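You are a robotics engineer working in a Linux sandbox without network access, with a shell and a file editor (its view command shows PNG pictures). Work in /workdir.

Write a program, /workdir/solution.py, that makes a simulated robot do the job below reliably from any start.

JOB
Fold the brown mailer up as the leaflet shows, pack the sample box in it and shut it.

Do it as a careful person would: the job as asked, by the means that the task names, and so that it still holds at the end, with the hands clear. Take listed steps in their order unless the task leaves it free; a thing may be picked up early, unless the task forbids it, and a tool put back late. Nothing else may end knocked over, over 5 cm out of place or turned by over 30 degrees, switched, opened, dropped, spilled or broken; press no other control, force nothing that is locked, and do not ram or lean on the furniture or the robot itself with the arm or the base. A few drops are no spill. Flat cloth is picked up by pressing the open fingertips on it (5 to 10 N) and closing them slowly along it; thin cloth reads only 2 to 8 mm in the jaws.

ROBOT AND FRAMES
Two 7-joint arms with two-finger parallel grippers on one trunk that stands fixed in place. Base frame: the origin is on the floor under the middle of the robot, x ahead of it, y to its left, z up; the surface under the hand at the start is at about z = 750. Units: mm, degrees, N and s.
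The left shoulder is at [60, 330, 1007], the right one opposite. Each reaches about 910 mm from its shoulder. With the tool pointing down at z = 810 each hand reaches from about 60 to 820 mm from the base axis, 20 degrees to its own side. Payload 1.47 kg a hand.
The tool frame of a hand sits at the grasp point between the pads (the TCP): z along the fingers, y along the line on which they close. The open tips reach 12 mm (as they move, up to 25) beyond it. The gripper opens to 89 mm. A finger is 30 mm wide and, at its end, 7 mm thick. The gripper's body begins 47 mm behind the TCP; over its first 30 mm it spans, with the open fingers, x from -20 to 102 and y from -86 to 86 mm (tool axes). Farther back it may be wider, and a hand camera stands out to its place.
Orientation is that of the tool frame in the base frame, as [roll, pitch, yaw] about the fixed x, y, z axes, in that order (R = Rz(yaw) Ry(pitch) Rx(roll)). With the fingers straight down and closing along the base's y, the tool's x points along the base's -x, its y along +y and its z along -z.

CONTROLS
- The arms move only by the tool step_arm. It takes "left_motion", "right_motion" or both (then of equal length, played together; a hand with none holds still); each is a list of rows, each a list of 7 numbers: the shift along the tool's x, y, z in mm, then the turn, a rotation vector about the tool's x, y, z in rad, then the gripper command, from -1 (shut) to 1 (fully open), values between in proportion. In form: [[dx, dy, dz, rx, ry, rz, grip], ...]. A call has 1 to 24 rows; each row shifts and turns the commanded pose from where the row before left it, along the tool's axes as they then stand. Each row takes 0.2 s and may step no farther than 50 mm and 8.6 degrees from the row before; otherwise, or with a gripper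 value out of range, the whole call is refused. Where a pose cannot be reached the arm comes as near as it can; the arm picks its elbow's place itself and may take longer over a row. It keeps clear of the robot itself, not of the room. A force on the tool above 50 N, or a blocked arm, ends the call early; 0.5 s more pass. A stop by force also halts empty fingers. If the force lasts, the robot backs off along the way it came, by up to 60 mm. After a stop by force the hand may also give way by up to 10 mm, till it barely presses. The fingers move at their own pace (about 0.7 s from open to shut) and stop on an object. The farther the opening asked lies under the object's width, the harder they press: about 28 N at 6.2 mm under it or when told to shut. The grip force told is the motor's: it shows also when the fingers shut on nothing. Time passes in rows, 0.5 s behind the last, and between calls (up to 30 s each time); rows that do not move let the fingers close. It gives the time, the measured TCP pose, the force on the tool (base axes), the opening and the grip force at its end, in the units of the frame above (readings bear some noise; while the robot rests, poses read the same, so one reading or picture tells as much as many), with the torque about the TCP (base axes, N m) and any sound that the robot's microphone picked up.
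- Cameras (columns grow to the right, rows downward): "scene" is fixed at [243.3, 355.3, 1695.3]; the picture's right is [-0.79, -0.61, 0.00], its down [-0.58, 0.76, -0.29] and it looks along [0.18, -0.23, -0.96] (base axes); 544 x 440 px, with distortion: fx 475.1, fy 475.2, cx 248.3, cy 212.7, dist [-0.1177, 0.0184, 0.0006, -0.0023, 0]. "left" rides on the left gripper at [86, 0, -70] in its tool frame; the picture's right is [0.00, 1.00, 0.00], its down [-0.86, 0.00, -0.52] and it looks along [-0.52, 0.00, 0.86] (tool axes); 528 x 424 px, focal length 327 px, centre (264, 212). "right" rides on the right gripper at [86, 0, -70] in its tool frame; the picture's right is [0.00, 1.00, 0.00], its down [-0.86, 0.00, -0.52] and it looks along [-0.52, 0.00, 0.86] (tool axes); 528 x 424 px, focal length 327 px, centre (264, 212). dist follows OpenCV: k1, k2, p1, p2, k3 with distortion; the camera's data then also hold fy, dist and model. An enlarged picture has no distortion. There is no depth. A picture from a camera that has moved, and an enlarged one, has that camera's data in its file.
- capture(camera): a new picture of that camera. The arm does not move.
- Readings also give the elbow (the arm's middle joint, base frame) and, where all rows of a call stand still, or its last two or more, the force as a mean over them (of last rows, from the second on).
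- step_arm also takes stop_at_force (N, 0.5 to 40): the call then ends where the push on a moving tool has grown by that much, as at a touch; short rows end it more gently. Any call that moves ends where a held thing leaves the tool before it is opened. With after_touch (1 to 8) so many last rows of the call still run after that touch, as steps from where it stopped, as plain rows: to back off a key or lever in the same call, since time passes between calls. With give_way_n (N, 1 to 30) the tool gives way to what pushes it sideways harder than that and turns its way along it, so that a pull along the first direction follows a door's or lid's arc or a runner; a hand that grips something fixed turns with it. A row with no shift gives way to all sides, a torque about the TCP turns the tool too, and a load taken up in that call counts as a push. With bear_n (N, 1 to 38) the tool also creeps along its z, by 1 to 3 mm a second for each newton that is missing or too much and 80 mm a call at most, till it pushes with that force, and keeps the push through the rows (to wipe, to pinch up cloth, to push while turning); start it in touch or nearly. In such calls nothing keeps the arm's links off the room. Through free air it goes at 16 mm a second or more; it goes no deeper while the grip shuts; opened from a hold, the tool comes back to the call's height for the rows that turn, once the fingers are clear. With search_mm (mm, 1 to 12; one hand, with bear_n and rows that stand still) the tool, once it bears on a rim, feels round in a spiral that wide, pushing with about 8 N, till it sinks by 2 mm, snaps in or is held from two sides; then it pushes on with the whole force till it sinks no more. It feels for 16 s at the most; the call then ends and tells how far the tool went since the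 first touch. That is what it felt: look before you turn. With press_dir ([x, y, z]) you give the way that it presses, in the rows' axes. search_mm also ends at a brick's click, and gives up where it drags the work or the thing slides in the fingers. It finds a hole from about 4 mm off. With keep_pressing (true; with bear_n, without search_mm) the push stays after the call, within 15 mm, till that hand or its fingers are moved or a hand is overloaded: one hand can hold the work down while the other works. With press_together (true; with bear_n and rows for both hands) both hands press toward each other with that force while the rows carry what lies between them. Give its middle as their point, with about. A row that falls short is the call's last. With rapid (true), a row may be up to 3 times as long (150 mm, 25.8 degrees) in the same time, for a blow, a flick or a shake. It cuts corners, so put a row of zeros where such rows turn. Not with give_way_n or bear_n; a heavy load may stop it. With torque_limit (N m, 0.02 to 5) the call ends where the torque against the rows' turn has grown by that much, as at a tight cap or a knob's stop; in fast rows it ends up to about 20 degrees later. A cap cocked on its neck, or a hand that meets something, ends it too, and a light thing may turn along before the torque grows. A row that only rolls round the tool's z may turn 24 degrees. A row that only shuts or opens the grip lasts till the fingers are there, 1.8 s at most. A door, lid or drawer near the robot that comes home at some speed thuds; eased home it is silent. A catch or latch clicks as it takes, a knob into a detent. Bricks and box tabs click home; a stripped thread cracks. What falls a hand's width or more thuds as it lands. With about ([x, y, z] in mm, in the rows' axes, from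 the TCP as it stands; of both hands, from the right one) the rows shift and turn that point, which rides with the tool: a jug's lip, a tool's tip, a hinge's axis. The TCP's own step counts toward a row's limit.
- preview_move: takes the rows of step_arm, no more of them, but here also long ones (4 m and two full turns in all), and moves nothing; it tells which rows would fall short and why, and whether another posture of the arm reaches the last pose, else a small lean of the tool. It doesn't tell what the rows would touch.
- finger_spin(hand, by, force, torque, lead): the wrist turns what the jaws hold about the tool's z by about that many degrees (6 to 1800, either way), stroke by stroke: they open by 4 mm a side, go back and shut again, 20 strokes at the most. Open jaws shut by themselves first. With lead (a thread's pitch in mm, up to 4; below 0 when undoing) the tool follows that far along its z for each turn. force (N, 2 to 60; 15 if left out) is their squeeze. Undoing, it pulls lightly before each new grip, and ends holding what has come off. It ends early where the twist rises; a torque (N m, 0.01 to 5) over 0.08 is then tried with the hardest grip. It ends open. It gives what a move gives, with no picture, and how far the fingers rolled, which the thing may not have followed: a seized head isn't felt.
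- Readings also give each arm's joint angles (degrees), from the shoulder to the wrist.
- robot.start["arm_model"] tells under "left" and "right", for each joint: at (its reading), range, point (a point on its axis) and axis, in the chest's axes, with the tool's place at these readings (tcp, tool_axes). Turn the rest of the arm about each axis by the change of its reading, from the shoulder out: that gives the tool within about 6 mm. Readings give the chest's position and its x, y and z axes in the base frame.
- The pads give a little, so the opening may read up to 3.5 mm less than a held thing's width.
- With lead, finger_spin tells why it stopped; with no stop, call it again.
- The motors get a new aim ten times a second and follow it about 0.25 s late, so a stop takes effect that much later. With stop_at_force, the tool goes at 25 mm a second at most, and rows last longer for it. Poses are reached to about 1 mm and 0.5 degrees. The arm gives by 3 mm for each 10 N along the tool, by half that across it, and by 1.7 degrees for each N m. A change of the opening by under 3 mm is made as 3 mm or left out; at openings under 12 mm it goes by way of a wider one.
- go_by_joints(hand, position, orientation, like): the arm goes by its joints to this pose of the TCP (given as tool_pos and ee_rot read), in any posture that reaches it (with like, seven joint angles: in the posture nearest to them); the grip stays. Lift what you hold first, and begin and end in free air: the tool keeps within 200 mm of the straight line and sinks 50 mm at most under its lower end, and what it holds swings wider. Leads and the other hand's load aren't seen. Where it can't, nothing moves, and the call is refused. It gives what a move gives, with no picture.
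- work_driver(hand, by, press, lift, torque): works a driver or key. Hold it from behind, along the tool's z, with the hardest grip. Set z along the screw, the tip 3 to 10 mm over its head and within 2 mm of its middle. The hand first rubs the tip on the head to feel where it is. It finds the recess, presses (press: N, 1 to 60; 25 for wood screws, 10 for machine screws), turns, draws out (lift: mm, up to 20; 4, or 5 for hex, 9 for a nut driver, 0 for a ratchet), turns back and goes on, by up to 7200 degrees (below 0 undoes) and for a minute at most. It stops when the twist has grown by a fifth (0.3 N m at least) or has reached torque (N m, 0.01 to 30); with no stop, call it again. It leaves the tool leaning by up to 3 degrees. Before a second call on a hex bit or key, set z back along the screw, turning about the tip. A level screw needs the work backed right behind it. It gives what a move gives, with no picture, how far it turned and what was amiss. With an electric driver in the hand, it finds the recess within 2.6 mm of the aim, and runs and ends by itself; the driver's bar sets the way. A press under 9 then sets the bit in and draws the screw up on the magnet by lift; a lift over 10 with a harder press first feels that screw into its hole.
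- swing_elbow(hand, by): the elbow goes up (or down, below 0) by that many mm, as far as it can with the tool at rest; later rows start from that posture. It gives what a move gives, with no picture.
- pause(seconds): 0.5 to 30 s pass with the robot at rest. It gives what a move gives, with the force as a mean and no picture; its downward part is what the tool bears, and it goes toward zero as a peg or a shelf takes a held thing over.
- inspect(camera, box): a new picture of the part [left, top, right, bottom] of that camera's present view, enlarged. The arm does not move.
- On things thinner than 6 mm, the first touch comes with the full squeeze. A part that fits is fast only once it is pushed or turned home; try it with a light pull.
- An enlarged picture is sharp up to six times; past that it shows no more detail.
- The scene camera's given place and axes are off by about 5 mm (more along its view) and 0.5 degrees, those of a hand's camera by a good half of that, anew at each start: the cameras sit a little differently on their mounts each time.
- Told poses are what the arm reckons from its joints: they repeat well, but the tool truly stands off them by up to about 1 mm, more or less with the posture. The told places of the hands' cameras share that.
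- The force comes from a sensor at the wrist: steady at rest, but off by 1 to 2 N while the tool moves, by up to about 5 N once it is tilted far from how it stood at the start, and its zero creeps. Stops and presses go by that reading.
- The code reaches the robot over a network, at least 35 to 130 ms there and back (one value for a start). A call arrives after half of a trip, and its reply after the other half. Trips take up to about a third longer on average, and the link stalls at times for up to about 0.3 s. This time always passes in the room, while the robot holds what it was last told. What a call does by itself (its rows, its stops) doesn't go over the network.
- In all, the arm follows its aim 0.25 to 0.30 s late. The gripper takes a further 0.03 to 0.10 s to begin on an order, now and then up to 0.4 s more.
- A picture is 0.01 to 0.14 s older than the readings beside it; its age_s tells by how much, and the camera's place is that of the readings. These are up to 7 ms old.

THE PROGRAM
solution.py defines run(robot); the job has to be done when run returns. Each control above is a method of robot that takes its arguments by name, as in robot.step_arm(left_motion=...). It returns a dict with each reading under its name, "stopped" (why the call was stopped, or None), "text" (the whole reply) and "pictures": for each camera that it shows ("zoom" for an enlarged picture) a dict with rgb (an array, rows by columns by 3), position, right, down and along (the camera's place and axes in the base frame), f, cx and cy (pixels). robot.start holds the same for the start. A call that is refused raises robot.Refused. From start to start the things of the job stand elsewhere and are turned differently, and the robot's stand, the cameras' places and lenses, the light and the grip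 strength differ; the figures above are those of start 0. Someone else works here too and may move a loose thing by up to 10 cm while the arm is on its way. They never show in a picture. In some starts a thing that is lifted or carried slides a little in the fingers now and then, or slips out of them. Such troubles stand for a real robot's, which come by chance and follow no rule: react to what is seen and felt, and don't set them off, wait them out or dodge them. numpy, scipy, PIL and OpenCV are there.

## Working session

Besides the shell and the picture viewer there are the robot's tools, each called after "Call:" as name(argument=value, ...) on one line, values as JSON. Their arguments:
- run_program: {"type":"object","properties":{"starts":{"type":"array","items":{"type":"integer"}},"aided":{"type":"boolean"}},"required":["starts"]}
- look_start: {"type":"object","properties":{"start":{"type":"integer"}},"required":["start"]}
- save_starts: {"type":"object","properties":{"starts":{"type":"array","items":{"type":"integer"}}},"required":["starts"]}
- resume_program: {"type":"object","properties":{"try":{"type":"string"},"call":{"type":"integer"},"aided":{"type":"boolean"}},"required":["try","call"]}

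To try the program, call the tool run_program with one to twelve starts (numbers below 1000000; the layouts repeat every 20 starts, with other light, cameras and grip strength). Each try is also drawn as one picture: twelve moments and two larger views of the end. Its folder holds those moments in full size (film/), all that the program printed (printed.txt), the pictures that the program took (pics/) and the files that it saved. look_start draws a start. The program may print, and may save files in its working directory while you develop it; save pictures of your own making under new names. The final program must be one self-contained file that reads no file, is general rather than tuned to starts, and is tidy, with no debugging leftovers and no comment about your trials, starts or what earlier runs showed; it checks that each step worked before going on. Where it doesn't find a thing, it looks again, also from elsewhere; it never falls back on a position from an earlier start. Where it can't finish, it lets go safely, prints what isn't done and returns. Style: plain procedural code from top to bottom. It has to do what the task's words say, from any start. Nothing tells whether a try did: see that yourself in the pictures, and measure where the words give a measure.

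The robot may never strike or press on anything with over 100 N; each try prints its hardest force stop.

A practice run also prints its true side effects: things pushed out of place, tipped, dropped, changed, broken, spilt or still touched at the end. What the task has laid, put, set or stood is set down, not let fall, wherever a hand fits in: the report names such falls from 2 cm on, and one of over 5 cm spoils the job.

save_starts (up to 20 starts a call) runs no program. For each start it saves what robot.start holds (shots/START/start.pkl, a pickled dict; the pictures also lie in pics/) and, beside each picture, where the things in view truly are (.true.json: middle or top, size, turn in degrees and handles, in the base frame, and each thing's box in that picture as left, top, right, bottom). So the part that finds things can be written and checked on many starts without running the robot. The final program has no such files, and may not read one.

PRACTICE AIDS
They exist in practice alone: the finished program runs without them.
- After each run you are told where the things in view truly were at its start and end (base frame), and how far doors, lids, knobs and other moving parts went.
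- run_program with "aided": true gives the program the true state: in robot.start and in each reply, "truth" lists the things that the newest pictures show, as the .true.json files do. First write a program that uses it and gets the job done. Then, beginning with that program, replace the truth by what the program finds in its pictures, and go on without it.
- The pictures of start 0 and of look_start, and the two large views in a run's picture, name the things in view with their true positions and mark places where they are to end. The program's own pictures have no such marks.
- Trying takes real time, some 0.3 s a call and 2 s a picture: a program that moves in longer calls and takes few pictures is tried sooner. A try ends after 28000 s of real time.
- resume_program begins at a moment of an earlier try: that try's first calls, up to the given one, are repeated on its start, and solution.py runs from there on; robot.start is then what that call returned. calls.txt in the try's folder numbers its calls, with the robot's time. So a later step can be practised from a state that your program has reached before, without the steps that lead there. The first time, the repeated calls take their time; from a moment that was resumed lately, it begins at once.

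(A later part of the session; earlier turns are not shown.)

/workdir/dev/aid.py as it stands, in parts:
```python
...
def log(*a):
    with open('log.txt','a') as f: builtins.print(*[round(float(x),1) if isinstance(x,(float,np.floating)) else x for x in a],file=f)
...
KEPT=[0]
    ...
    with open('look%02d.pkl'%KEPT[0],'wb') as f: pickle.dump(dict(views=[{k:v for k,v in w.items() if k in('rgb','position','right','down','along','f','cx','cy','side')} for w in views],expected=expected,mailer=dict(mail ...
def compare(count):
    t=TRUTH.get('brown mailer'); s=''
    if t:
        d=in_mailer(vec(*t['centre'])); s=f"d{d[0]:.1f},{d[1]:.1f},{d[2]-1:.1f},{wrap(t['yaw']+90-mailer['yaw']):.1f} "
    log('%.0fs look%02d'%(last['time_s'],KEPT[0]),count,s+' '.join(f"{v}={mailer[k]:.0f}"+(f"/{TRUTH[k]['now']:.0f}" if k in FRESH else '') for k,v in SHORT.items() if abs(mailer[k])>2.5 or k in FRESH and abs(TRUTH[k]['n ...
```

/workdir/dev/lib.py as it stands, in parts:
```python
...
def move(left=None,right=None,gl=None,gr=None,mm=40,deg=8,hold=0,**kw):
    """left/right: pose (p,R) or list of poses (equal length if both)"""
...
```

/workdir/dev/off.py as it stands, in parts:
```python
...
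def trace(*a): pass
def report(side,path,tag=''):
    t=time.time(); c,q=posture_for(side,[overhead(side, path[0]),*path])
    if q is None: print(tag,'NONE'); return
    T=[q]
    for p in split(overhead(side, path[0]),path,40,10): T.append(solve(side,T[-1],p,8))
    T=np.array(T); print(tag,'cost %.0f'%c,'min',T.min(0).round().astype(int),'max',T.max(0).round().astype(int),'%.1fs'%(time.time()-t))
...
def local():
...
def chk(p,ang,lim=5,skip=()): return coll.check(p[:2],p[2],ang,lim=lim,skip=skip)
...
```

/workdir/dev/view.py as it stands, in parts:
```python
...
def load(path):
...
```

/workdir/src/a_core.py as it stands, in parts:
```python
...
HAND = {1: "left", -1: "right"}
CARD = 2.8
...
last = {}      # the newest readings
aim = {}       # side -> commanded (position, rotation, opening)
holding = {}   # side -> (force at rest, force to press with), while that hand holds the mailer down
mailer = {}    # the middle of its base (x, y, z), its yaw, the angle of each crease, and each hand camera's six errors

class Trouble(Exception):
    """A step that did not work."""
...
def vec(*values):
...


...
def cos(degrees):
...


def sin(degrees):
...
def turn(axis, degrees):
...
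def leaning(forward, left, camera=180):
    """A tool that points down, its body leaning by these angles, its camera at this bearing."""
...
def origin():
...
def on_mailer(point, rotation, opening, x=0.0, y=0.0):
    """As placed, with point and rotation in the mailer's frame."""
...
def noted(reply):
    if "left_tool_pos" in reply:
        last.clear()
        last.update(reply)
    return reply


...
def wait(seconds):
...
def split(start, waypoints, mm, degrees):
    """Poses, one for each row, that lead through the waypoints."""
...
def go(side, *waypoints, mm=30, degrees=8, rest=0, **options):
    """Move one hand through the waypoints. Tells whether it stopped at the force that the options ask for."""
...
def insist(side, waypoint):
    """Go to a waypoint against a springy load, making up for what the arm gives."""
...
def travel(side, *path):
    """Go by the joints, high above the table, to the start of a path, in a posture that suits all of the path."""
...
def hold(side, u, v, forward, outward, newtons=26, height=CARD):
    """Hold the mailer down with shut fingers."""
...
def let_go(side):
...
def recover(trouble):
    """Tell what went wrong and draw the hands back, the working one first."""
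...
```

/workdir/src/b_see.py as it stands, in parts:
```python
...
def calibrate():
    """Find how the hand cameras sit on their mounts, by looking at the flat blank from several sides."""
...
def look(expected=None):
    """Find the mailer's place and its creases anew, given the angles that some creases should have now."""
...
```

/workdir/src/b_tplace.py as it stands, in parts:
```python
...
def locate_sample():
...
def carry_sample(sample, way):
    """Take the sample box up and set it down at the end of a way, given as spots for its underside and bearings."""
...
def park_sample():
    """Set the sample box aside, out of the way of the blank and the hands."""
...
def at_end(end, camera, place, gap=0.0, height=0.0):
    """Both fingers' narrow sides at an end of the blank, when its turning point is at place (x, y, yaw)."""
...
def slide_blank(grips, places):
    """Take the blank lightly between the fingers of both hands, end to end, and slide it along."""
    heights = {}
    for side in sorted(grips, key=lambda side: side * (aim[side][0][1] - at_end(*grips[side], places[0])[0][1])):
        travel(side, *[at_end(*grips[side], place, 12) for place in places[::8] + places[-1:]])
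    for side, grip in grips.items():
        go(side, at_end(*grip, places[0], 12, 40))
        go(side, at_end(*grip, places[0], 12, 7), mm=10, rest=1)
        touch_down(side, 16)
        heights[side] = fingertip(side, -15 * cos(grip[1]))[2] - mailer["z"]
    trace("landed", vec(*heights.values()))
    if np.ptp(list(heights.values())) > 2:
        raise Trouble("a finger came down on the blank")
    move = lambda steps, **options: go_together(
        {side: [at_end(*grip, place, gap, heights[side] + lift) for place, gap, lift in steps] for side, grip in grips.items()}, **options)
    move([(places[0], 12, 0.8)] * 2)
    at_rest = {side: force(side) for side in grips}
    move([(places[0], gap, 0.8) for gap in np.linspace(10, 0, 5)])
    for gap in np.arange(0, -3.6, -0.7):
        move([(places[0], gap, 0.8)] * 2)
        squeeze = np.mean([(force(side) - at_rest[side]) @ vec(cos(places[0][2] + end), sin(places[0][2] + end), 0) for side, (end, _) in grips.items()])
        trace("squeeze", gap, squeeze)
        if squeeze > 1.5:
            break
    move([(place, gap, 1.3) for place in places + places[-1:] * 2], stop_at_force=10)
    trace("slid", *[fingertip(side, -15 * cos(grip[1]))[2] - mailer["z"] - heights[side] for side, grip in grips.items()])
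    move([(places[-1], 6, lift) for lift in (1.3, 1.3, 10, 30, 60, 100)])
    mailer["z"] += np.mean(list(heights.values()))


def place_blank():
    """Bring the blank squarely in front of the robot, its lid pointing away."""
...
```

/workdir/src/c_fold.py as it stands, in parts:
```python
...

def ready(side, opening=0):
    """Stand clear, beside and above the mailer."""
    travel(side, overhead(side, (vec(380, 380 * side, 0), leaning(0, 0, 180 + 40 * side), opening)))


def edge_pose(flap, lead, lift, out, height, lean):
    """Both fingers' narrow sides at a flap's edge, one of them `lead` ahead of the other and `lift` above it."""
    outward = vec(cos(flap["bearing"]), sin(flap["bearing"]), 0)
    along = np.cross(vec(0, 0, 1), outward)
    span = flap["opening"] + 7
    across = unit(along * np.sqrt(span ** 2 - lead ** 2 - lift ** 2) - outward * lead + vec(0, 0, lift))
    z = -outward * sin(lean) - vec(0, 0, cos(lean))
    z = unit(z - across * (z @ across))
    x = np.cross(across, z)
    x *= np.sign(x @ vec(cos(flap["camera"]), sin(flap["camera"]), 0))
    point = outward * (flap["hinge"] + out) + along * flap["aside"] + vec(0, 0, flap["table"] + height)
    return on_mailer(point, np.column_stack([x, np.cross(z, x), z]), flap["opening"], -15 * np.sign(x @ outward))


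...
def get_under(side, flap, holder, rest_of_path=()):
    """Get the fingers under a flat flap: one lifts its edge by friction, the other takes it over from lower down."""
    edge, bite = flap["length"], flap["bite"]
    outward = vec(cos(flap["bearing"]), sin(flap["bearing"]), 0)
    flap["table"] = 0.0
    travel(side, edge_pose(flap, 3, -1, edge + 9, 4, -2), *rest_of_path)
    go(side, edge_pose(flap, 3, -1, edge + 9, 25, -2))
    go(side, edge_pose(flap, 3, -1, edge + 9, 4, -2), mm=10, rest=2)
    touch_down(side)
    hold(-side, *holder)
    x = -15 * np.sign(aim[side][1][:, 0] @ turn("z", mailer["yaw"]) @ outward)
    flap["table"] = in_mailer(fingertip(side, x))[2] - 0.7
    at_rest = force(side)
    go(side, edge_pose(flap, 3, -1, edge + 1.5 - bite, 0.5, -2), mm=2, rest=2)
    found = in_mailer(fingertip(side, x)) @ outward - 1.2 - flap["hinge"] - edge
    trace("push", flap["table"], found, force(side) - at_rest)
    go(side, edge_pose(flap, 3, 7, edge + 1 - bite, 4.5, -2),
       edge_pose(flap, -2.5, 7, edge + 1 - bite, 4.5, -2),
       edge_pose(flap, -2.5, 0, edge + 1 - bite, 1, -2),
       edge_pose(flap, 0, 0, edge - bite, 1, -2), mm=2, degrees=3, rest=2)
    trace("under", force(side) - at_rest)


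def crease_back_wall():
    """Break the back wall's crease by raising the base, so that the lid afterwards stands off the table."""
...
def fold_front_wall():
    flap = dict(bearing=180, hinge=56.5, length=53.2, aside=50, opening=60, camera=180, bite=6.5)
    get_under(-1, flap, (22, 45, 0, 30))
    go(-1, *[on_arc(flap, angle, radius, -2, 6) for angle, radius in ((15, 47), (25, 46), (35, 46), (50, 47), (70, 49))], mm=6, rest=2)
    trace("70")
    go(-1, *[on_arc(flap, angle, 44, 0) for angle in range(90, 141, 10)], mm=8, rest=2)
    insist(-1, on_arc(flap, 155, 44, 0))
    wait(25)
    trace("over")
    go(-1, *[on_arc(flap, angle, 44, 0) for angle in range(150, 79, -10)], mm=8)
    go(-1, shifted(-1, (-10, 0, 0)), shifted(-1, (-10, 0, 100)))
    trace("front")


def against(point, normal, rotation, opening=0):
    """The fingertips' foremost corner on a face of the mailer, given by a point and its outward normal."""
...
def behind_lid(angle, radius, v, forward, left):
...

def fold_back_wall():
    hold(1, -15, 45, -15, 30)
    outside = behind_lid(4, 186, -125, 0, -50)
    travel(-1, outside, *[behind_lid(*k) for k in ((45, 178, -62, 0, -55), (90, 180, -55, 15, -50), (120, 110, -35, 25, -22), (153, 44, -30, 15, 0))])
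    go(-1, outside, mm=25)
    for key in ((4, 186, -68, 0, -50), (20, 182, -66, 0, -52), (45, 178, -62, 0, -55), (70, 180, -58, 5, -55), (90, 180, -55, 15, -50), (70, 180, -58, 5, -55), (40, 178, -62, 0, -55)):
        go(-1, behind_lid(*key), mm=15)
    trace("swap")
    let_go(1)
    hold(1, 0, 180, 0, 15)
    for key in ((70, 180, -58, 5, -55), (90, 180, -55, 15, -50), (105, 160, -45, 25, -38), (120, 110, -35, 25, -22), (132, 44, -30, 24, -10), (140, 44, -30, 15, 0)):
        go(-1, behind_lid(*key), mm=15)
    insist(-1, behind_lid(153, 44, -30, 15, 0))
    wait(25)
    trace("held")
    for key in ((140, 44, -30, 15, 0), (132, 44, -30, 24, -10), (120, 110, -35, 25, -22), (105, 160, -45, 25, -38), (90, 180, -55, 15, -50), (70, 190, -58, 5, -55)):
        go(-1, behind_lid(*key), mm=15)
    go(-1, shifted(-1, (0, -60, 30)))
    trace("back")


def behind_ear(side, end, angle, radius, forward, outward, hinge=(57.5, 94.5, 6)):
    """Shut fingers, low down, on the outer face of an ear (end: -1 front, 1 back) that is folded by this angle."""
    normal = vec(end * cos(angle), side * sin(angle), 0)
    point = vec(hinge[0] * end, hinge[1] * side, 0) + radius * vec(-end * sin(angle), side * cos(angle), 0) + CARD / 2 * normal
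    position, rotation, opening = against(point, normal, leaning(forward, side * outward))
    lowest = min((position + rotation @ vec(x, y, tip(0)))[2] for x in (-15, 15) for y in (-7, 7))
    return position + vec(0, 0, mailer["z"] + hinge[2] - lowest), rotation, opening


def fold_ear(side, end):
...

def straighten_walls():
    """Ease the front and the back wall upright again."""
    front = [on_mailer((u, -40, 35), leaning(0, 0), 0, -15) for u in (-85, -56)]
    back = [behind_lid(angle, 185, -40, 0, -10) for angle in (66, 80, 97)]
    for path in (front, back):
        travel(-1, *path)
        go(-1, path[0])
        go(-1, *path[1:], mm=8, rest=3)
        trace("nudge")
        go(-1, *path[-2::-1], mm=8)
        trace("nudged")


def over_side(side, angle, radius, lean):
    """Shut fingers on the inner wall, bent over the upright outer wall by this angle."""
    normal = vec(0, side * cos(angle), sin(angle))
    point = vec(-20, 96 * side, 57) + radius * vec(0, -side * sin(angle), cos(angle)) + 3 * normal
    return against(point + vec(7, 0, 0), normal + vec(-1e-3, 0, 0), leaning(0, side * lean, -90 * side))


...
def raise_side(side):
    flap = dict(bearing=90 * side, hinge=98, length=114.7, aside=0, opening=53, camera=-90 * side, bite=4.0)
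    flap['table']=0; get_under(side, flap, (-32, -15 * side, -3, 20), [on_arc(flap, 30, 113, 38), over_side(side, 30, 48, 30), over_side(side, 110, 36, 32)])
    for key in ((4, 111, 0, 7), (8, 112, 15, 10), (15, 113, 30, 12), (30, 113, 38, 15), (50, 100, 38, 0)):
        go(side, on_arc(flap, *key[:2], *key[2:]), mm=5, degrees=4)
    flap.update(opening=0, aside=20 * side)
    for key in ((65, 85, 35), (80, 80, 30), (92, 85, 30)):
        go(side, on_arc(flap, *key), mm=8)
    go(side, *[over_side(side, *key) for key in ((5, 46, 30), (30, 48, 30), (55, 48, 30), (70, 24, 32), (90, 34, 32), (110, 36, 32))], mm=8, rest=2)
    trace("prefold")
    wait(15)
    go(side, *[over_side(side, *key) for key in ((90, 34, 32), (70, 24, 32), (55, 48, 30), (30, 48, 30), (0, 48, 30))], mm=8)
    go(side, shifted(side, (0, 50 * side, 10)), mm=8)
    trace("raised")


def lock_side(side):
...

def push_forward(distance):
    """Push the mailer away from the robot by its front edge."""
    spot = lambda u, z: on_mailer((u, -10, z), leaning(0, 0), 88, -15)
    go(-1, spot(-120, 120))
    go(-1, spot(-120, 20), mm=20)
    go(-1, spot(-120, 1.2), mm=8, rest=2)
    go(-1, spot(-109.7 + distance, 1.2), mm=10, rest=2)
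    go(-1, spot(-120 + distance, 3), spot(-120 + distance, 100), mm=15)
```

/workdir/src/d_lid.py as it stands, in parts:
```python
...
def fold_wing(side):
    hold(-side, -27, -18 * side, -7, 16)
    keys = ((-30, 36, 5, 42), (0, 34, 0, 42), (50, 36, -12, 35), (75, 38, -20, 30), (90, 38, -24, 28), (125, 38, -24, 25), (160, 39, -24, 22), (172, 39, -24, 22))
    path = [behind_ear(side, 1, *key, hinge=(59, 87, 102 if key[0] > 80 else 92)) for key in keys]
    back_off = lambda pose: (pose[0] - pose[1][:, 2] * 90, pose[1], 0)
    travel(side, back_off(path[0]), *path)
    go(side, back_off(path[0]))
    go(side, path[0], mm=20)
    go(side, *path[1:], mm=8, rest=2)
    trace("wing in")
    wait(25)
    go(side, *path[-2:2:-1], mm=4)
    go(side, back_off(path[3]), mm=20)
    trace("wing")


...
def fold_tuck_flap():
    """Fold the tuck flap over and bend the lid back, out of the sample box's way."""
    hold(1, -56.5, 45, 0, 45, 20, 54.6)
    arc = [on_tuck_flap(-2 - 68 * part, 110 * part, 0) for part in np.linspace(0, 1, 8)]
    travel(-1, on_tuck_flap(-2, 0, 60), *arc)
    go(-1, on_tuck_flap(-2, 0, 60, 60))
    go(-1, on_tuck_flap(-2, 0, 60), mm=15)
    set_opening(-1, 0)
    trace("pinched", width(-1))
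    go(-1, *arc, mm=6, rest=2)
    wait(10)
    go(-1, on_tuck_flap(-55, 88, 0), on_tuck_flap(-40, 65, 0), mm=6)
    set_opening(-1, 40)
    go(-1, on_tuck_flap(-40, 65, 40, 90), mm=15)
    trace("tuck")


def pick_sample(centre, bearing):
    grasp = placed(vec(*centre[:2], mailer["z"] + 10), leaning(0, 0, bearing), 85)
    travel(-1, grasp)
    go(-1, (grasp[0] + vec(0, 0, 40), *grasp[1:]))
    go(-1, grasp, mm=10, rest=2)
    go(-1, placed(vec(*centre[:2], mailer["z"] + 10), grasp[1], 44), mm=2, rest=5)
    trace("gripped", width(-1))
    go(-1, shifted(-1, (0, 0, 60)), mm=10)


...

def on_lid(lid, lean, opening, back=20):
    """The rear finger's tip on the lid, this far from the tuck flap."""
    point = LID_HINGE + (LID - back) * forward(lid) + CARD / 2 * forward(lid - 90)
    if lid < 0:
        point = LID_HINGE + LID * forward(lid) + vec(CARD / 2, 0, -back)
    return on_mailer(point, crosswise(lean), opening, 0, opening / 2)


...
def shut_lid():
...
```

Call:
run_program(starts=[17,14], aided=true)

```text
start 17: the program ran to its end; ended at 216 s after 112 calls; force stops 0; side effects: none; picture: runs/051_start17/film.png
truly, at the start (base frame, mm): brown mailer middle [570.0, 117.0, 751.0], turned -44.0 degrees; sample box middle [571.0, -208.0, 763.0], turned -152.0 degrees; brown mailer inside top [572.0, 120.0, 753.0], turned -44.0 degrees; brown mailer left inner wall middle [438.0, 245.0, 751.0], turned to 0.0 degrees (shut 90.0, open 0.0); brown mailer left wall top middle [459.0, 225.0, 751.0], turned to 0.0 degrees (shut 90.0, open 0.0); brown mailer left outer wall middle [480.0, 204.0, 751.0], turned to -0.0 degrees (shut 90.0, open 0.0); brown mailer left front ear middle [427.0, 142.0, 751.0], turned to -0.0 degrees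 (shut 90.0, open 0.0); brown mailer right front ear middle [598.0, -25.0, 751.0], turned to -0.0 degrees (shut 90.0, open 0.0); brown mailer front wall middle [512.0, 58.0, 751.0], turned to 0.0 degrees (shut 90.0, open 0.0); brown mailer left back ear middle [541.0, 259.0, 751.0], turned to 0.0 degrees (shut 90.0, open 0.0); brown mailer left lid wing middle [609.0, 310.0, 751.0], turned to 0.0 degrees (shut 90.0, open 0.0); brown mailer right outer wall middle [659.0, 30.0, 751.0], turned to -0.0 degrees (shut 90.0, open 0.0); brown mailer back wall middle [628.0, 176.0, 751.0], turned to -0.0 degrees (shut 90.0, open 0.0); brown mailer right wall top middle [681.0, 9.0, 751.0], turned to 0.0 degrees (shut 90.0, open 0.0); brown mailer right inner wall middle [702.0, -12.0, 751.0], turned to 0.0 degrees (shut 90.0, open 0.0); brown mailer lid middle [684.0, 235.0, 751.0], turned to -0.0 degrees (shut 90.0, open 0.0)
truly, at the end (base frame, mm): brown mailer middle [484.0, 1.0, 751.0], turned -90.0 degrees; sample box middle [696.0, -401.0, 763.0], turned -90.0 degrees; brown mailer inside top [488.0, 1.0, 753.0], turned -90.0 degrees; brown mailer left inner wall middle [484.0, 185.0, 752.0], turned to 0.4 degrees (shut 90.0, open 0.0); brown mailer right inner wall middle [485.0, -183.0, 752.0], turned to 0.0 degrees (shut 90.0, open 0.0); brown mailer left wall top middle [484.0, 156.0, 752.0], turned to 0.5 degrees (shut 90.0, open 0.0); brown mailer right wall top middle [485.0, -154.0, 752.0], turned to 0.0 degrees (shut 90.0, open 0.0); brown mailer right front ear middle [403.0, -119.0, 752.0], turned to 0.0 degrees (shut 90.0, open 0.0); brown mailer left front ear middle [403.0, 121.0, 752.0], turned to 0.0 degrees (shut 90.0, open 0.0); brown mailer left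 outer wall middle [484.0, 126.0, 752.0], turned to 0.3 degrees (shut 90.0, open 0.0); brown mailer right outer wall middle [485.0, -124.0, 752.0], turned to 0.0 degrees (shut 90.0, open 0.0); brown mailer left back ear middle [566.0, 121.0, 752.0], turned to 0.0 degrees (shut 90.0, open 0.0); brown mailer right back ear middle [566.0, -118.0, 752.0], turned to 0.0 degrees (shut 90.0, open 0.0); brown mailer front wall middle [402.0, 1.0, 752.0], turned to 0.0 degrees (shut 90.0, open 0.0); brown mailer back wall middle [568.0, 1.0, 751.0], turned to -0.0 degrees (shut 90.0, open 0.0); brown mailer left lid wing middle [650.0, 108.0, 752.0], turned to 0.0 degrees (shut 90.0, open 0.0)
truly, parts that move: brown mailer left inner wall turns from 90 (shut) to 0 (open) degrees: 0 at the start, 0 to 0.4 on the way, 0.4 at the end; brown mailer left wall top turns from 90 (shut) to 0 (open) degrees: 0 at the start, 0 to 0.5 on the way, 0.5 at the end; brown mailer left outer wall turns from 90 (shut) to 0 (open) degrees: -0 at the start, -0 to 0.4 on the way, 0.3 at the end; brown mailer left front ear turns from 90 (shut) to 0 (open) degrees: -0 at the start, -0 to -0 on the way, 0 at the end; brown mailer right front ear turns from 90 (shut) to 0 (open) degrees: -0 at the start, -0 to -0 on the way, 0 at the end; brown mailer front wall turns from 90 (shut) to 0 (open) degrees: 0 at the start, -0.1 to 0 on the way, 0 at the end; brown mailer left back ear turns from 90 (shut) to 0 (open) degrees: 0 at the start, 0 to 0 on the way, 0 at the end; brown mailer left lid wing turns from 90 (shut) to 0 (open) degrees: 0 at the start, 0 to 0 on the way, 0 at the end

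start 14: the program ran to its end; ended at 222 s after 117 calls; force stops 0; side effects: none; picture: runs/051_start14/film.png
truly, at the start (base frame, mm): brown mailer middle [452.0, 137.0, 751.0], turned 125.0 degrees; sample box middle [297.0, -151.0, 763.0], turned -169.0 degrees; brown mailer inside top [449.0, 135.0, 753.0], turned 125.0 degrees; brown mailer right outer wall middle [380.0, 239.0, 751.0], turned to -0.0 degrees (shut 90.0, open 0.0); brown mailer right wall top middle [363.0, 264.0, 751.0], turned to 0.0 degrees (shut 90.0, open 0.0); brown mailer right front ear middle [450.0, 282.0, 751.0], turned to -0.0 degrees (shut 90.0, open 0.0); brown mailer right inner wall middle [346.0, 287.0, 751.0], turned to 0.0 degrees (shut 90.0, open 0.0); brown mailer right back ear middle [316.0, 188.0, 751.0], turned to 0.0 degrees (shut 90.0, open 0.0); brown mailer front wall middle [520.0, 185.0, 751.0], turned to 0.0 degrees (shut 90.0, open 0.0); brown mailer back wall middle [384.0, 89.0, 751.0], turned to -0.0 degrees (shut 90.0, open 0.0); brown mailer left lid wing middle [378.0, -45.0, 751.0], turned to 0.0 degrees (shut 90.0, open 0.0); brown mailer left back ear middle [455.0, -8.0, 751.0], turned to 0.0 degrees (shut 90.0, open 0.0); brown mailer right lid wing middle [255.0, 128.0, 751.0], turned to 0.0 degrees (shut 90.0, open 0.0); brown mailer left inner wall middle [559.0, -13.0, 751.0], turned to 0.0 degrees (shut 90.0, open 0.0); brown mailer lid middle [318.0, 42.0, 751.0], turned to -0.0 degrees (shut 90.0, open 0.0); brown mailer left wall top middle [542.0, 11.0, 751.0], turned to 0.0 degrees (shut 90.0, open 0.0)
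truly, at the end (base frame, mm): brown mailer middle [380.0, 0.0, 752.0], turned -90.0 degrees; sample box middle [376.0, -406.0, 763.0], turned -90.0 degrees; brown mailer inside top [384.0, 0.0, 753.0], turned -90.0 degrees; brown mailer right inner wall middle [380.0, -184.0, 753.0], turned to 0.2 degrees (shut 90.0, open 0.0); brown mailer left inner wall middle [381.0, 185.0, 752.0], turned to -0.0 degrees (shut 90.0, open 0.0); brown mailer right wall top middle [380.0, -155.0, 752.0], turned to 0.3 degrees (shut 90.0, open 0.0); brown mailer left wall top middle [381.0, 155.0, 752.0], turned to 0.0 degrees (shut 90.0, open 0.0); brown mailer right front ear middle [298.0, -119.0, 752.0], turned to 0.1 degrees (shut 90.0, open 0.0); brown mailer left front ear middle [299.0, 120.0, 752.0], turned to 0.1 degrees (shut 90.0, open 0.0); brown mailer right outer wall middle [380.0, -125.0, 752.0], turned to 0.5 degrees (shut 90.0, open 0.0); brown mailer left outer wall middle [381.0, 125.0, 752.0], turned to 0.0 degrees (shut 90.0, open 0.0); brown mailer right back ear middle [462.0, -120.0, 752.0], turned to 0.0 degrees (shut 90.0, open 0.0); brown mailer left back ear middle [462.0, 120.0, 752.0], turned to 0.0 degrees (shut 90.0, open 0.0); brown mailer front wall middle [298.0, 1.0, 752.0], turned to 0.0 degrees (shut 90.0, open 0.0); brown mailer back wall middle [463.0, 0.0, 752.0], turned to -0.0 degrees (shut 90.0, open 0.0); brown mailer right lid wing middle [546.0, -106.0, 752.0], turned to 0.0 degrees (shut 90.0, open 0.0)
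truly, parts that move: brown mailer right outer wall turns from 90 (shut) to 0 (open) degrees: -0 at the start, -0 to 0.5 on the way, 0.5 at the end; brown mailer right wall top turns from 90 (shut) to 0 (open) degrees: 0 at the start, 0 to 0.3 on the way, 0.3 at the end; brown mailer right front ear turns from 90 (shut) to 0 (open) degrees: -0 at the start, -0 to 0.1 on the way, 0.1 at the end; brown mailer right inner wall turns from 90 (shut) to 0 (open) degrees: 0 at the start, 0 to 0.2 on the way, 0.2 at the end; brown mailer right back ear turns from 90 (shut) to 0 (open) degrees: 0 at the start, 0 to 0 on the way, 0 at the end; brown mailer front wall turns from 90 (shut) to 0 (open) degrees: 0 at the start, -0.2 to 0 on the way, 0 at the end; brown mailer back wall turns from 90 (shut) to 0 (open) degrees: -0 at the start, -0 to 0.2 on the way, -0 at the end; brown mailer left lid wing turns from 90 (shut) to 0 (open) degrees: 0 at the start, 0 to 0 on the way, 0 at the end
Trouble: the hands cannot move together
```

```bash
cd /workdir; dev/ll 150 "samples\|blank 0"
```

```text
== runs/051_start14
Trouble: the hands cannot move together
28s carried 51.2 d32,137,0,-145||
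35s set down [ 375.7 -407.9  756.4] d32,137,0,-145||R-0.4,-0.1,0.8
45s parked d32,137,0,-145||
46s look01 0 d1.0,2.2,-0.0,-0.5 
46s plan 196.0 383.0 408.0 [ 451.5  139.3 -144.5] d1,2,-0,-1||
72s landed [0.6 0.6] d1,2,-0,-1||
75s squeeze 0.0 0.0 d1,2,-0,-1||
76s squeeze -0.7 0.5 d-0,2,1,-1||R-0.9,-0.6,0.1
77s squeeze -1.4 1.9 d0,1,1,-1||L1.4,1.6,-0.1 R-1.7,-1.3,0.0
98s recover the hands cannot move together d97,42,1,83||L-0.6,-0.5,4.1
118s look02 0 d2.1,-1.4,1.0,0.3 
118s plan 196.0 379.0 420.0 [397.2  51.5 -61.3] d2,-1,1,0||
146s landed [0.5 0.5] d2,-1,1,0||
149s squeeze 0.0 0.4 d3,-1,1,0||
150s squeeze -0.7 1.7 d2,-0,1,0||L1.1,0.7,0.3 R-2.0,-1.0,0.2
164s slid -0.1 2.2 d37,-40,1,61||L-2.9,2.9,5.4 R-0.6,-1.4,0.1
180s look03 0 d-0.0,-2.1,0.5,0.1 
180s plan 196.0 379.0 424.0 [380.    2.1  -0.1] d-0,-2,0,0||
218s calibrated [-1.6  2.6 -0.8  0.1  0.1  0.3 -1.1 -0.1  2.5 -0.1 -0.2  0.2] d-0,0,0,0||R0.0,0.5,0.6
221s look05 367 d-0.4,0.1,0.5,0.4 
== runs/051_start17
27s carried 50.8 d150,117,0,46||
36s set down [ 695.8 -408.1  757. ] d150,117,0,46||R0.2,-0.3,0.9
48s parked d150,117,0,46||R0.8,-0.5,-0.3
49s look01 0 d-2.1,6.8,0.0,0.2 
49s plan 352.0 487.0 532.0 [576.3 113.7  45.8] d-2,7,0,0||R0.8,-0.5,-0.3
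78s landed [0.4 0. ] d-2,7,0,0||
82s squeeze 0.0 -0.3 d-1,7,1,0||
83s squeeze -0.7 1.7 d0,7,1,0||L0.9,1.3,0.4 R-1.2,-1.3,0.6
96s slid 0.5 1.4 d-155,-32,1,-11||L2.1,1.0,-0.3 R-1.6,-1.1,0.0
114s look02 0 d-3.4,4.7,0.8,-0.1 
114s plan 352.0 487.0 532.0 [496.5 -21.8  35.1] d-3,5,1,-0||R0.8,-0.4,-0.1
142s landed [ 0.1 -0.2] d-3,5,1,-0||L-0.6,-0.1,0.8 R0.4,0.0,0.7
146s squeeze 0.0 0.4 d-3,0,1,-0||
147s squeeze -0.7 0.9 d-3,-0,1,-0||L-0.7,0.6,-0.3
148s squeeze -1.4 2.9 d-3,0,1,-0||L-2.1,2.2,0.5 R1.5,-2.1,0.2
156s slid 1.9 0.4 d4,25,-0,-35||L0.5,3.2,-0.1 R0.4,-3.3,0.6
173s look03 0 d-5.2,3.4,-0.2,-0.1 
173s plan 352.0 487.0 532.0 [489.2  -2.4   0.1] d-5,3,-0,-0||
213s calibrated [ 4.4 -0.7 -0.8  0.1 -0.  -0.3 -3.1 -1.  -5.6  0.2 -0.2  0.2] d-1,-0,-0,-0||L0.4,-1.0,0.5 R0.4,-0.8,0.1
216s look05 364 d-1.1,-0.0,-0.2,-0.2 
```

```bash
cd /workdir
grep -h "heard" runs/040*/log.txt runs/047*/log.txt | head; tail -3 runs/040*/calls.txt | cut -c1-200; for r in 034 035 036 037 038 040; do ls -d runs/$r*; done; cat runs/035*/log.txt | grep -v "^   ~" | cut -c1-150 | tail -32; cat runs/040*/log.txt | cut -c1-150 | tail -22
```

```text
   ~ heard: click, click
356 764.0 s step_arm
357 766.5 s go_by_joints
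358 766.6 s capture
runs/034_start10
runs/035_start10
runs/036_start10
runs/037_start10
runs/038_start10
runs/040_start10
LOOK d408,43,0,4|F=1 B=13|
push 0.5 0.1 [-10.7  -0.6   3.1] d1,-0,0,0|B=13|L-0.9,-1.2,24.2 R-10.3,-0.3,3.8
under [-8.3 -1.4  0.4] d2,-0,0,0|F=2 B=13|L-0.2,-1.3,24.1 R-8.0,-1.1,1.1
70 d3,-1,0,1|F=62 B=14|L1.0,-2.1,23.2 R-8.8,0.2,6.9
over d4,-1,0,1|F=153 B=14 lFE=-53 rFE=-53|L1.0,-1.7,23.4 R0.5,0.7,9.3
  ! stopped in row 5 (right hand): the held thing left the tool; the commanded pose is now the measured one
front d4,-1,0,1|F=91 B=14 lFE=-28 rFE=-28|L-1.2,-0.9,24.3
LOOK d6,-0,14,1 tilt14|F=91 B=14 lFE=-28 rFE=-28|
swap d-2,-1,0,0|F=91 B=41 Lid=2 lFE=-28|L-1.9,0.0,25.4 R1.0,-0.2,-0.5
held d-4,1,0,1|F=88 B=158 Lid=-7 lFE=-28 lBE=-66 rBE=-66|L0.3,-1.9,24.6 R1.9,-4.1,15.4
back d-4,1,0,1|F=88 B=96 lFE=-28 lBE=-37 rBE=-37|L-0.1,-1.8,25.0 R0.8,0.2,-0.5
LOOK d-4,1,1,1|lFE=-28 lBE=-37 rFE=-28|R0.8,-0.3,0.7
ear in d0,0,1,0|F=88 B=89 lFE=-28 lBE=161 rFE=-28 rBE=-37|L-1.3,0.6,-0.7 R-0.3,-1.1,23.9
ear d0,0,1,0|lFE=-28 lBE=96 rFE=-28 rBE=-37|R-0.2,-0.9,23.8
ear in d0,0,1,0|F=87 B=89 lFE=162 lBE=96 rFE=-28 rBE=-37|R-0.1,-0.8,23.7
ear d0,0,1,0|lFE=97 lBE=96 rFE=-28 rBE=-37|R-0.2,-0.8,23.8
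LOOK d0,0,1,0|lFE=97 lBE=96 rFE=-28|
ear in d0,0,1,0|F=87 B=88 lI=1 lFE=97 lBE=96 rFE=-28 rBE=161|L-2.0,0.8,29.5 R-1.1,-1.1,1.1
ear d0,0,1,0|lI=1 lFE=97 lBE=96 rFE=-28 rBE=96|L-1.8,0.9,29.4 R0.0,-0.5,0.7
ear in d0,0,1,0|F=87 B=88 lI=1 lFE=97 lBE=96 rFE=160 rBE=96|L-1.9,0.7,29.4 R0.9,-0.2,0.4
ear d0,0,1,0|lI=1 lFE=97 lBE=96 rFE=96 rBE=96|L-2.0,0.6,29.6
LOOK d0,0,1,0|lFE=97 lBE=96 rFE=96|L-0.7,-0.3,-0.6
nudge d0,0,1,0|F=92 B=88 lFE=97 lBE=96 rFE=95 rBE=96|L0.6,-1.5,25.1 R-2.4,-0.5,0.5
nudged d0,0,1,0|F=91 B=88 lFE=97 lBE=96 rFE=95 rBE=96|L0.5,-1.5,25.2
nudge d0,0,1,0|F=91 B=92 Lid=6 lFE=97 lBE=96 rFE=95 rBE=96|L0.5,-1.4,25.2 R0.8,-0.0,0.4
nudged d0,0,1,0|F=91 B=92 Lid=1 lFE=97 lBE=96 rFE=95 rBE=96|L0.3,-1.5,25.4
LOOK d0,0,1,0|Lid=1 lFE=96 lBE=96 rFE=95|L-0.7,-0.3,-0.4
718s start d0,0,-0,0|F=91 B=88 rI=2|L-2.0,-0.6,25.5
731s rolled 28.9 d0,0,-0,0|F=91 B=88 rI=58|L-1.7,-0.8,25.4 R-0.1,1.0,1.5
732s (100, 12, 0, 24) 25.1 d0,0,-0,0|F=91 B=88 rI=63|L-1.8,-0.8,25.4 R0.1,3.2,-3.6
734s (100, 16, 0, 20) 20.8 d0,0,-0,0|F=91 B=88 rI=79|L-1.5,-0.9,25.4 R-0.8,1.7,-3.7
  ! stopped in row 3 (right hand): the held thing left the tool; the commanded pose is now the measured one
   ~ heard: click, click
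742s (100, 20, 0, 16) 16.5 d1,1,-0,0|F=91 B=89 rI=99|L-2.2,-0.6,25.6
743s (99.5, 24, 0, 12) 13.2 d1,1,-0,0|F=91 B=89 rI=99|L-1.9,-0.6,25.9
745s pinched 9.7 d1,1,-0,0|F=91 B=89 rI=99|L-1.9,-0.7,25.8 R-0.7,1.4,0.2
747s open d1,1,-0,0|F=91 B=89 rI=98|L-1.9,-0.7,25.8
754s top d1,1,-0,0|F=91 B=89 rI=89|L-1.3,-0.7,25.1 R-4.0,-5.2,20.9
766s done d1,1,-0,0|F=91 B=89 rO=90 rW=90 rI=89|L-0.9,-0.6,-0.7
```

```bash
cd /workdir; ls src; ls runs | tail -4; grep -n "3), *$\|1.3" src/b_tplace.py | cut -c1-160; sed -n '/^def run/,$p' runs/040*/solution.py 2>/dev/null | head -30; ls runs/040*
```

```text
a_core.py
b_see.py
b_tplace.py
c_fold.py
d_lid.py
049_start10
050_start10
051_start14
051_start17
137:    move([(place, gap, 1.3) for place in places + places[-1:] * 2], stop_at_force=10)
139:    move([(places[-1], 6, lift) for lift in (1.3, 1.3, 10, 30, 60, 100)])
def run(r):
    begin(r)
    try:
        snap('scene'); true_pose(); SHOW.update('F B rO rW rI rFE rBE rG'.split()); trace('start')
        holding[1]=vec(-.8,-.5,0),26
        lock_side(-1)
        let_go(1); ready(1); ready(-1); snap('scene'); trace('done')
    except Trouble as e: log('TROUBLE',e); trace('end')
calls.txt
film
film.png
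joints.txt
log.txt
pics
printed.txt
solution.py
```

```bash
cd /workdir; python - <<'E'
p='src/b_tplace.py'; s=open(p).read()
s=s.replace("move([(place, gap, 1.3) for","move([(place, gap, 3) for").replace("for lift in (1.3, 1.3, 10, 30, 60, 100)","for lift in (3, 3, 10, 30, 60, 100)")
s=s.replace("at_end(*grip, places[0], 12, ","at_end(*grip, places[0], 15, ").replace("(places[0], 12, 0.8)","(places[0], 15, 0.8)").replace("np.linspace(10, 0, 5)","np.linspace(12, 0, 6)")
open(p,'w').write(s)

p='src/a_core.py'; s=open(p).read()
s=s.replace('''mailer = {} ''','''sounds = []    # all that the microphone has picked up
mailer = {} ''')
s=s.replace('''        last.update(reply)
''','''        last.update(reply)
    sounds.extend(re.findall(r"\\w+", " ".join(re.findall(r"heard: (.*)", reply.get("text", "")))))
''')
open(p,'w').write(s)

p='src/c_fold.py'; s=open(p).read()
a=s.index('def ready'); b=s.index('def edge_pose'); s=s[:a]+s[b:]
s=s.replace('''    trace("front")
''','''    let_go(1)
''')
a=s.index('def fold_back_wall'); b=s.index('def behind_ear')
s=s[:a]+'''def raise_back_wall():
    """Raise the back wall half way, by the lid."""
    if mailer["back wall"] < 10:
        crease_back_wall()
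    keys = ((4, 186, -125, 0, -50), (4, 186, -68, 0, -50), (20, 182, -66, 0, -52), (45, 178, -62, 0, -55), (70, 180, -58, 5, -55), (90, 180, -55, 15, -50))
    path = [behind_lid(*key) for key in keys]
    hold(1, -15, 45, -15, 30)
    travel(-1, *path)
    go(-1, path[0], mm=25)
    go(-1, *path[1:], *path[-2:1:-1], behind_lid(20, 182, -135, 0, -52), mm=15)
    trace("raised")
    let_go(1)


def fold_back_wall():
    """Fold the back wall so far over that it springs back to upright."""
    keys = ((22, 182, -135, 0, -52), (22, 182, -66, 0, -52), (45, 178, -62, 0, -55), (70, 180, -58, 5, -55), (90, 180, -55, 15, -50),
            (105, 160, -45, 25, -38), (120, 110, -35, 25, -22), (132, 44, -30, 24, -10), (140, 44, -30, 15, 0), (153, 44, -30, 15, 0))
    path = [behind_lid(*key) for key in keys]
    hold(1, 0, 180, 0, 15)
    travel(-1, *path)
    go(-1, path[0], mm=25)
    go(-1, *path[1:-1], mm=15)
    insist(-1, path[-1])
    wait(25)
    trace("held")
    go(-1, *path[-2:2:-1], behind_lid(65, 190, -120, 5, -55), mm=15)
    let_go(1)


'''+s[b:]
a=s.index('def straighten_walls'); b=s.index('def over_side')
s=s[:a]+'''def fold_ears(side):
    hold(-side, 0, -180 * side, 0, 15)
    for end, name in ((1, "back ear"), (-1, "front ear")):
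        if mailer[f"{HAND[side]} {name}"] < 80:
            fold_ear(side, end)
    let_go(-side)


def before_lid(angle):
    normal = vec(-sin(angle), 0, cos(angle))
    return against(vec(56.5, -40, CARD / 2) + 185 * vec(cos(angle), 0, sin(angle)) + CARD / 2 * normal, normal, leaning(-25, -10))


def set_walls():
    """Ease the front and the back wall upright."""
    paths = []
    if mailer["front wall"] < 87:
        paths.append([on_mailer((u, -40, 35), leaning(0, 0), 0, -15) for u in (-85, -56)])
    if mailer["back wall"] < 86:
        paths.append([behind_lid(angle, 185, -40, 0, -10) for angle in (mailer["back wall"] - 8, 92)])
    if mailer["back wall"] > 89.5:
        paths.append([before_lid(angle) for angle in (mailer["back wall"] + 8, 85)])
    hold(1, 0, 180, 0, 15)
    for start, end in paths:
        travel(-1, start, end)
        go(-1, start)
        go(-1, end, mm=6, rest=3)
        trace("nudge")
        go(-1, start, mm=6)
        trace("nudged")
    let_go(1)


'''+s[b:]
s=s.replace("flap['table']=0; get_under(side, flap, (-32, -15 * side, -3, 20), [","flap[\"table\"] = 0\n    get_under(side, flap, (-32, -15 * side, -3, 20), [")
a=s.index('def push_forward')
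s=s[:a]+'''def close_side(side):
    """Raise a side, roll its inner wall over the ears and press the tabs home."""
    heard = sounds.count("click")
    if mailer[HAND[side] + " outer wall"] < 80:
        raise_side(side)
    else:
        hold(-side, -32, -15 * side, -3, 20)
    lock_side(side)
    let_go(-side)
    mailer[side, "clicks"] = mailer.get((side, "clicks"), 0) + sounds.count("click") - heard
'''
open(p,'w').write(s)

p='src/d_lid.py'; s=open(p).read()
s=s.replace('''    trace("wing")
''','''    let_go(-side)
''').replace('''    trace("tuck")
''','''    let_go(1)
''')
a=s.index('def pick_sample'); b=s.index('def on_lid')
s=s[:a]+'''def pack_sample():
    sample, _ = locate_sample()
    frame = turn("z", mailer["yaw"])
    way = [(origin() + frame @ vec(*spot), mailer["yaw"] + 90) for spot in ((-20, -230, 105), (-20, 0, 105), (-3, 0, 70), (-3, 0, CARD + 12))]
    carry_sample(sample, way)


'''+s[b:]
open(p,'w').write(s)

open('src/e_main.py','w').write('''

# ---------------------------------------------------------------- the job

def achieve(what, step, expected, done, tries=3):
    """Do a step and look at the result, till it is done. The creases should then stand at the expected angles."""
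    for _ in range(tries):
        if done():
            return
        trace("STEP", what)
        try:
            step()
        except Trouble as trouble:
            recover(trouble)
        look(expected)
    if not done():
        raise Trouble(f"could not {what}")


def fold_tray():
    achieve("raise the back wall", raise_back_wall, {"back wall": 50}, lambda: mailer["back wall"] > 33)
    achieve("fold the front wall up", fold_front_wall, {"front wall": 91, "left front ear": -28, "right front ear": -28}, lambda: mailer["front wall"] > 75)
    achieve("fold the back wall up", fold_back_wall, {"back wall": 95, "left back ear": -37, "right back ear": -37, "front wall": 88}, lambda: mailer["back wall"] > 75)
    walls = {"back wall": 88, "front wall": 88}
    for side, hand in HAND.items():
        ears = {hand + " back ear": 96, hand + " front ear": 96}
        achieve(f"fold the {hand} ears in", lambda: fold_ears(side), {**walls, **ears}, lambda: min(mailer[name] for name in ears) >= 80)
    for side, hand in HAND.items():
        if side > 0 and not mailer.get((1, "clicks")):
            achieve("set the walls upright", set_walls, walls, lambda: mailer["front wall"] >= 85 and 86 <= mailer["back wall"] <= 89.5)
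        rolled = {hand + " outer wall": 90, hand + " wall top": 90, hand + " inner wall": 90}
        achieve(f"lock the {hand} side", lambda: close_side(side), {**walls, **rolled}, lambda: mailer[hand + " outer wall"] > 84 and mailer.get((side, "clicks"), 0) > 0)


def fold_lid():
    for side, hand in HAND.items():
        achieve(f"fold the {hand} wing in", lambda: fold_wing(side), {hand + " wing": 100, "lid": 0}, lambda: mailer[hand + " wing"] > 84)
    achieve("fold the tuck flap over", fold_tuck_flap, {"lid": -36, "tuck flap": 62}, lambda: mailer["tuck flap"] > 45 and mailer["lid"] < -20)
''')
s=open('dev/mk').read().replace('src/d_*.py','src/d_*.py src/e_*.py'); open('dev/mk','w').write(s)
s=open('dev/aid.py').read()
s=s.replace('''def compare(count):
''','''def restore(run):
    import pickle,glob
    S=[pickle.load(open(f,'rb')) for f in sorted(glob.glob(f'/workdir/runs/{run}*/state*.pkl'))]
    S=[x for x in S if x[0]<=last['time_s']+1]; mailer.update(S[-1][1]); log('restored',S[-1][0],last['time_s'])
    for s in (1,-1): aim[s]=(*aim[s][:2],88)
    with open('state00.pkl','wb') as f: pickle.dump(S[-1],f)
def compare(count):
    import pickle
    with open('state%02d.pkl'%KEPT[0],'wb') as f: pickle.dump((last['time_s'],dict(mailer)),f)
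''')
open('dev/aid.py','w').write(s)
E
cat > dev/at <<'E'
#!/usr/bin/env python
# usage: dev/at RUN  -> call number of each look
import sys,glob,pickle
d=sorted(glob.glob('/workdir/runs/'+sys.argv[1]+'*'))[0]
C=[l.split() for l in open(d+'/calls.txt') if l[0].isdigit()]
print(d,*[f"{f[-6:-4]}:{max([0]+[int(c[0]) for c in C if float(c[1])<=pickle.load(open(f,'rb'))[0]+.05])}" for f in sorted(glob.glob(d+'/state*.pkl'))])
E
chmod +x dev/at
dev/mk <<'E'
park_sample()
place_blank()
calibrate()
fold_tray()
fold_lid()
pack_sample()
look()
shut_lid()
look({"lid":90,"tuck flap":90})
E
python - <<'E'
exec(open('/workdir/dev/off.py').read())
for B in (92,98):
    report(-1,[before_lid(B+8),before_lid(85)],'before')
local()
for a in (106,100,85):
    print(chk(before_lid(a),dict(F=90,B=a,lFE=96,rFE=96,lBE=96,rBE=96)))
for k in ((22,182,-135,0,-52),(22,182,-66,0,-52)): print(chk(behind_lid(*k),dict(F=90,B=33,lFE=-28,rFE=-28)))
print(chk(behind_lid(65, 190, -120, 5, -55),dict(F=90,B=90,lBE=-37,rBE=-37)))
E
```

```text
before cost 10 min [  82  -28  -50  135  -43   29 -116] max [  88  -10  -37  144  -32   49 -106] 0.0s
before cost 12 min [  81  -30  -50  136  -45   29 -116] max [  87  -10  -34  146  -32   50 -102] 0.0s
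pad+/T:-0 pad-/T:0
pad+/T:-0 pad-/T:0
pad-/T:-0 pad+/T:0
```

Call:
run_program(starts=[10], aided=true)

```text
start 10: the program ran to its end; ended at 843 s after 416 calls; force stops 1, the hardest at 50 N; side effects: none; picture: runs/052_start10/film.png
truly, at the start (base frame, mm): brown mailer middle [356.0, 41.0, 751.0], turned -87.0 degrees; sample box middle [395.0, -272.0, 763.0], turned -69.0 degrees; brown mailer inside top [360.0, 41.0, 753.0], turned -87.0 degrees; brown mailer left back ear middle [431.0, 165.0, 751.0], turned to 0.0 degrees (shut 90.0, open 0.0); brown mailer left lid wing middle [515.0, 156.0, 751.0], turned to 0.0 degrees (shut 90.0, open 0.0); brown mailer left outer wall middle [349.0, 166.0, 751.0], turned to -0.0 degrees (shut 90.0, open 0.0); brown mailer left wall top middle [347.0, 196.0, 751.0], turned to 0.0 degrees (shut 90.0, open 0.0); brown mailer left inner wall middle [346.0, 225.0, 751.0], turned to 0.0 degrees (shut 90.0, open 0.0); brown mailer back wall middle [439.0, 45.0, 751.0], turned to -0.0 degrees (shut 90.0, open 0.0); brown mailer lid middle [520.0, 50.0, 751.0], turned to -0.0 degrees (shut 90.0, open 0.0); brown mailer left front ear middle [267.0, 156.0, 751.0], turned to -0.0 degrees (shut 90.0, open 0.0); brown mailer tuck flap middle [597.0, 54.0, 751.0], turned to -0.0 degrees (shut 90.0, open 0.0); brown mailer front wall middle [273.0, 36.0, 751.0], turned to 0.0 degrees (shut 90.0, open 0.0); brown mailer right inner wall middle [366.0, -143.0, 751.0], turned to 0.0 degrees (shut 90.0, open 0.0); brown mailer right wall top middle [364.0, -114.0, 751.0], turned to 0.0 degrees (shut 90.0, open 0.0); brown mailer right back ear middle [444.0, -74.0, 751.0], turned to 0.0 degrees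 (shut 90.0, open 0.0)
truly, at the end (base frame, mm): brown mailer middle [382.0, 27.0, 752.0], turned -102.0 degrees; sample box middle [376.0, -404.0, 763.0], turned -90.0 degrees; brown mailer inside top [386.0, 26.0, 753.0], turned -102.0 degrees; brown mailer right lid wing middle [398.0, -75.0, 860.0], turned to 61.3 degrees (shut 90.0, open 0.0); brown mailer tuck flap middle [431.0, 17.0, 937.0], turned to 1.0 degrees (shut 90.0, open 0.0); brown mailer left lid wing middle [455.0, 120.0, 861.0], turned to 0.0 degrees (shut 90.0, open 0.0); brown mailer lid middle [434.0, 16.0, 859.0], turned to 0.2 degrees (shut 90.0, open 0.0); brown mailer right front ear middle [331.0, -64.0, 777.0], turned to 78.7 degrees (shut 90.0, open 0.0); brown mailer left front ear middle [370.0, 123.0, 777.0], turned to 97.2 degrees (shut 90.0, open 0.0); brown mailer right back ear middle [394.0, -71.0, 776.0], turned to 92.7 degrees (shut 90.0, open 0.0); brown mailer right inner wall middle [345.0, -153.0, 752.0], turned to 0.3 degrees (shut 90.0, open 0.0); brown mailer right wall top middle [351.0, -125.0, 752.0], turned to -0.3 degrees (shut 90.0, open 0.0); brown mailer right outer wall middle [357.0, -95.0, 752.0], turned to 0.1 degrees (shut 90.0, open 0.0); brown mailer left back ear middle [431.0, 111.0, 776.0], turned to 95.3 degrees (shut 90.0, open 0.0); brown mailer left inner wall middle [420.0, 207.0, 751.0], turned to 0.6 degrees (shut 90.0, open 0.0); brown mailer left wall top middle [414.0, 179.0, 752.0], turned to -0.6 degrees (shut 90.0, open 0.0)
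truly, parts that move: brown mailer left back ear turns from 90 (shut) to 0 (open) degrees: 0 at the start, -70.3 to 160.3 on the way, 95.3 at the end; brown mailer left lid wing turns from 90 (shut) to 0 (open) degrees: 0 at the start, 0 to 0.5 on the way, 0 at the end; brown mailer left outer wall turns from 90 (shut) to 0 (open) degrees: -0 at the start, -0 to 1 on the way, 0 at the end; brown mailer left wall top turns from 90 (shut) to 0 (open) degrees: 0 at the start, -0.8 to 1.3 on the way, -0.6 at the end; brown mailer left inner wall turns from 90 (shut) to 0 (open) degrees: 0 at the start, 0 to 0.9 on the way, 0.6 at the end; brown mailer back wall turns from 90 (shut) to 0 (open) degrees: -0 at the start, -0 to 159.7 on the way, 91.9 at the end; brown mailer lid turns from 90 (shut) to 0 (open) degrees: -0 at the start, -7.1 to 8.7 on the way, 0.2 at the end; brown mailer left front ear turns from 90 (shut) to 0 (open) degrees: -0 at the start, -53.8 to 163.8 on the way, 97.2 at the end
Trouble: the right hand ran into something
```

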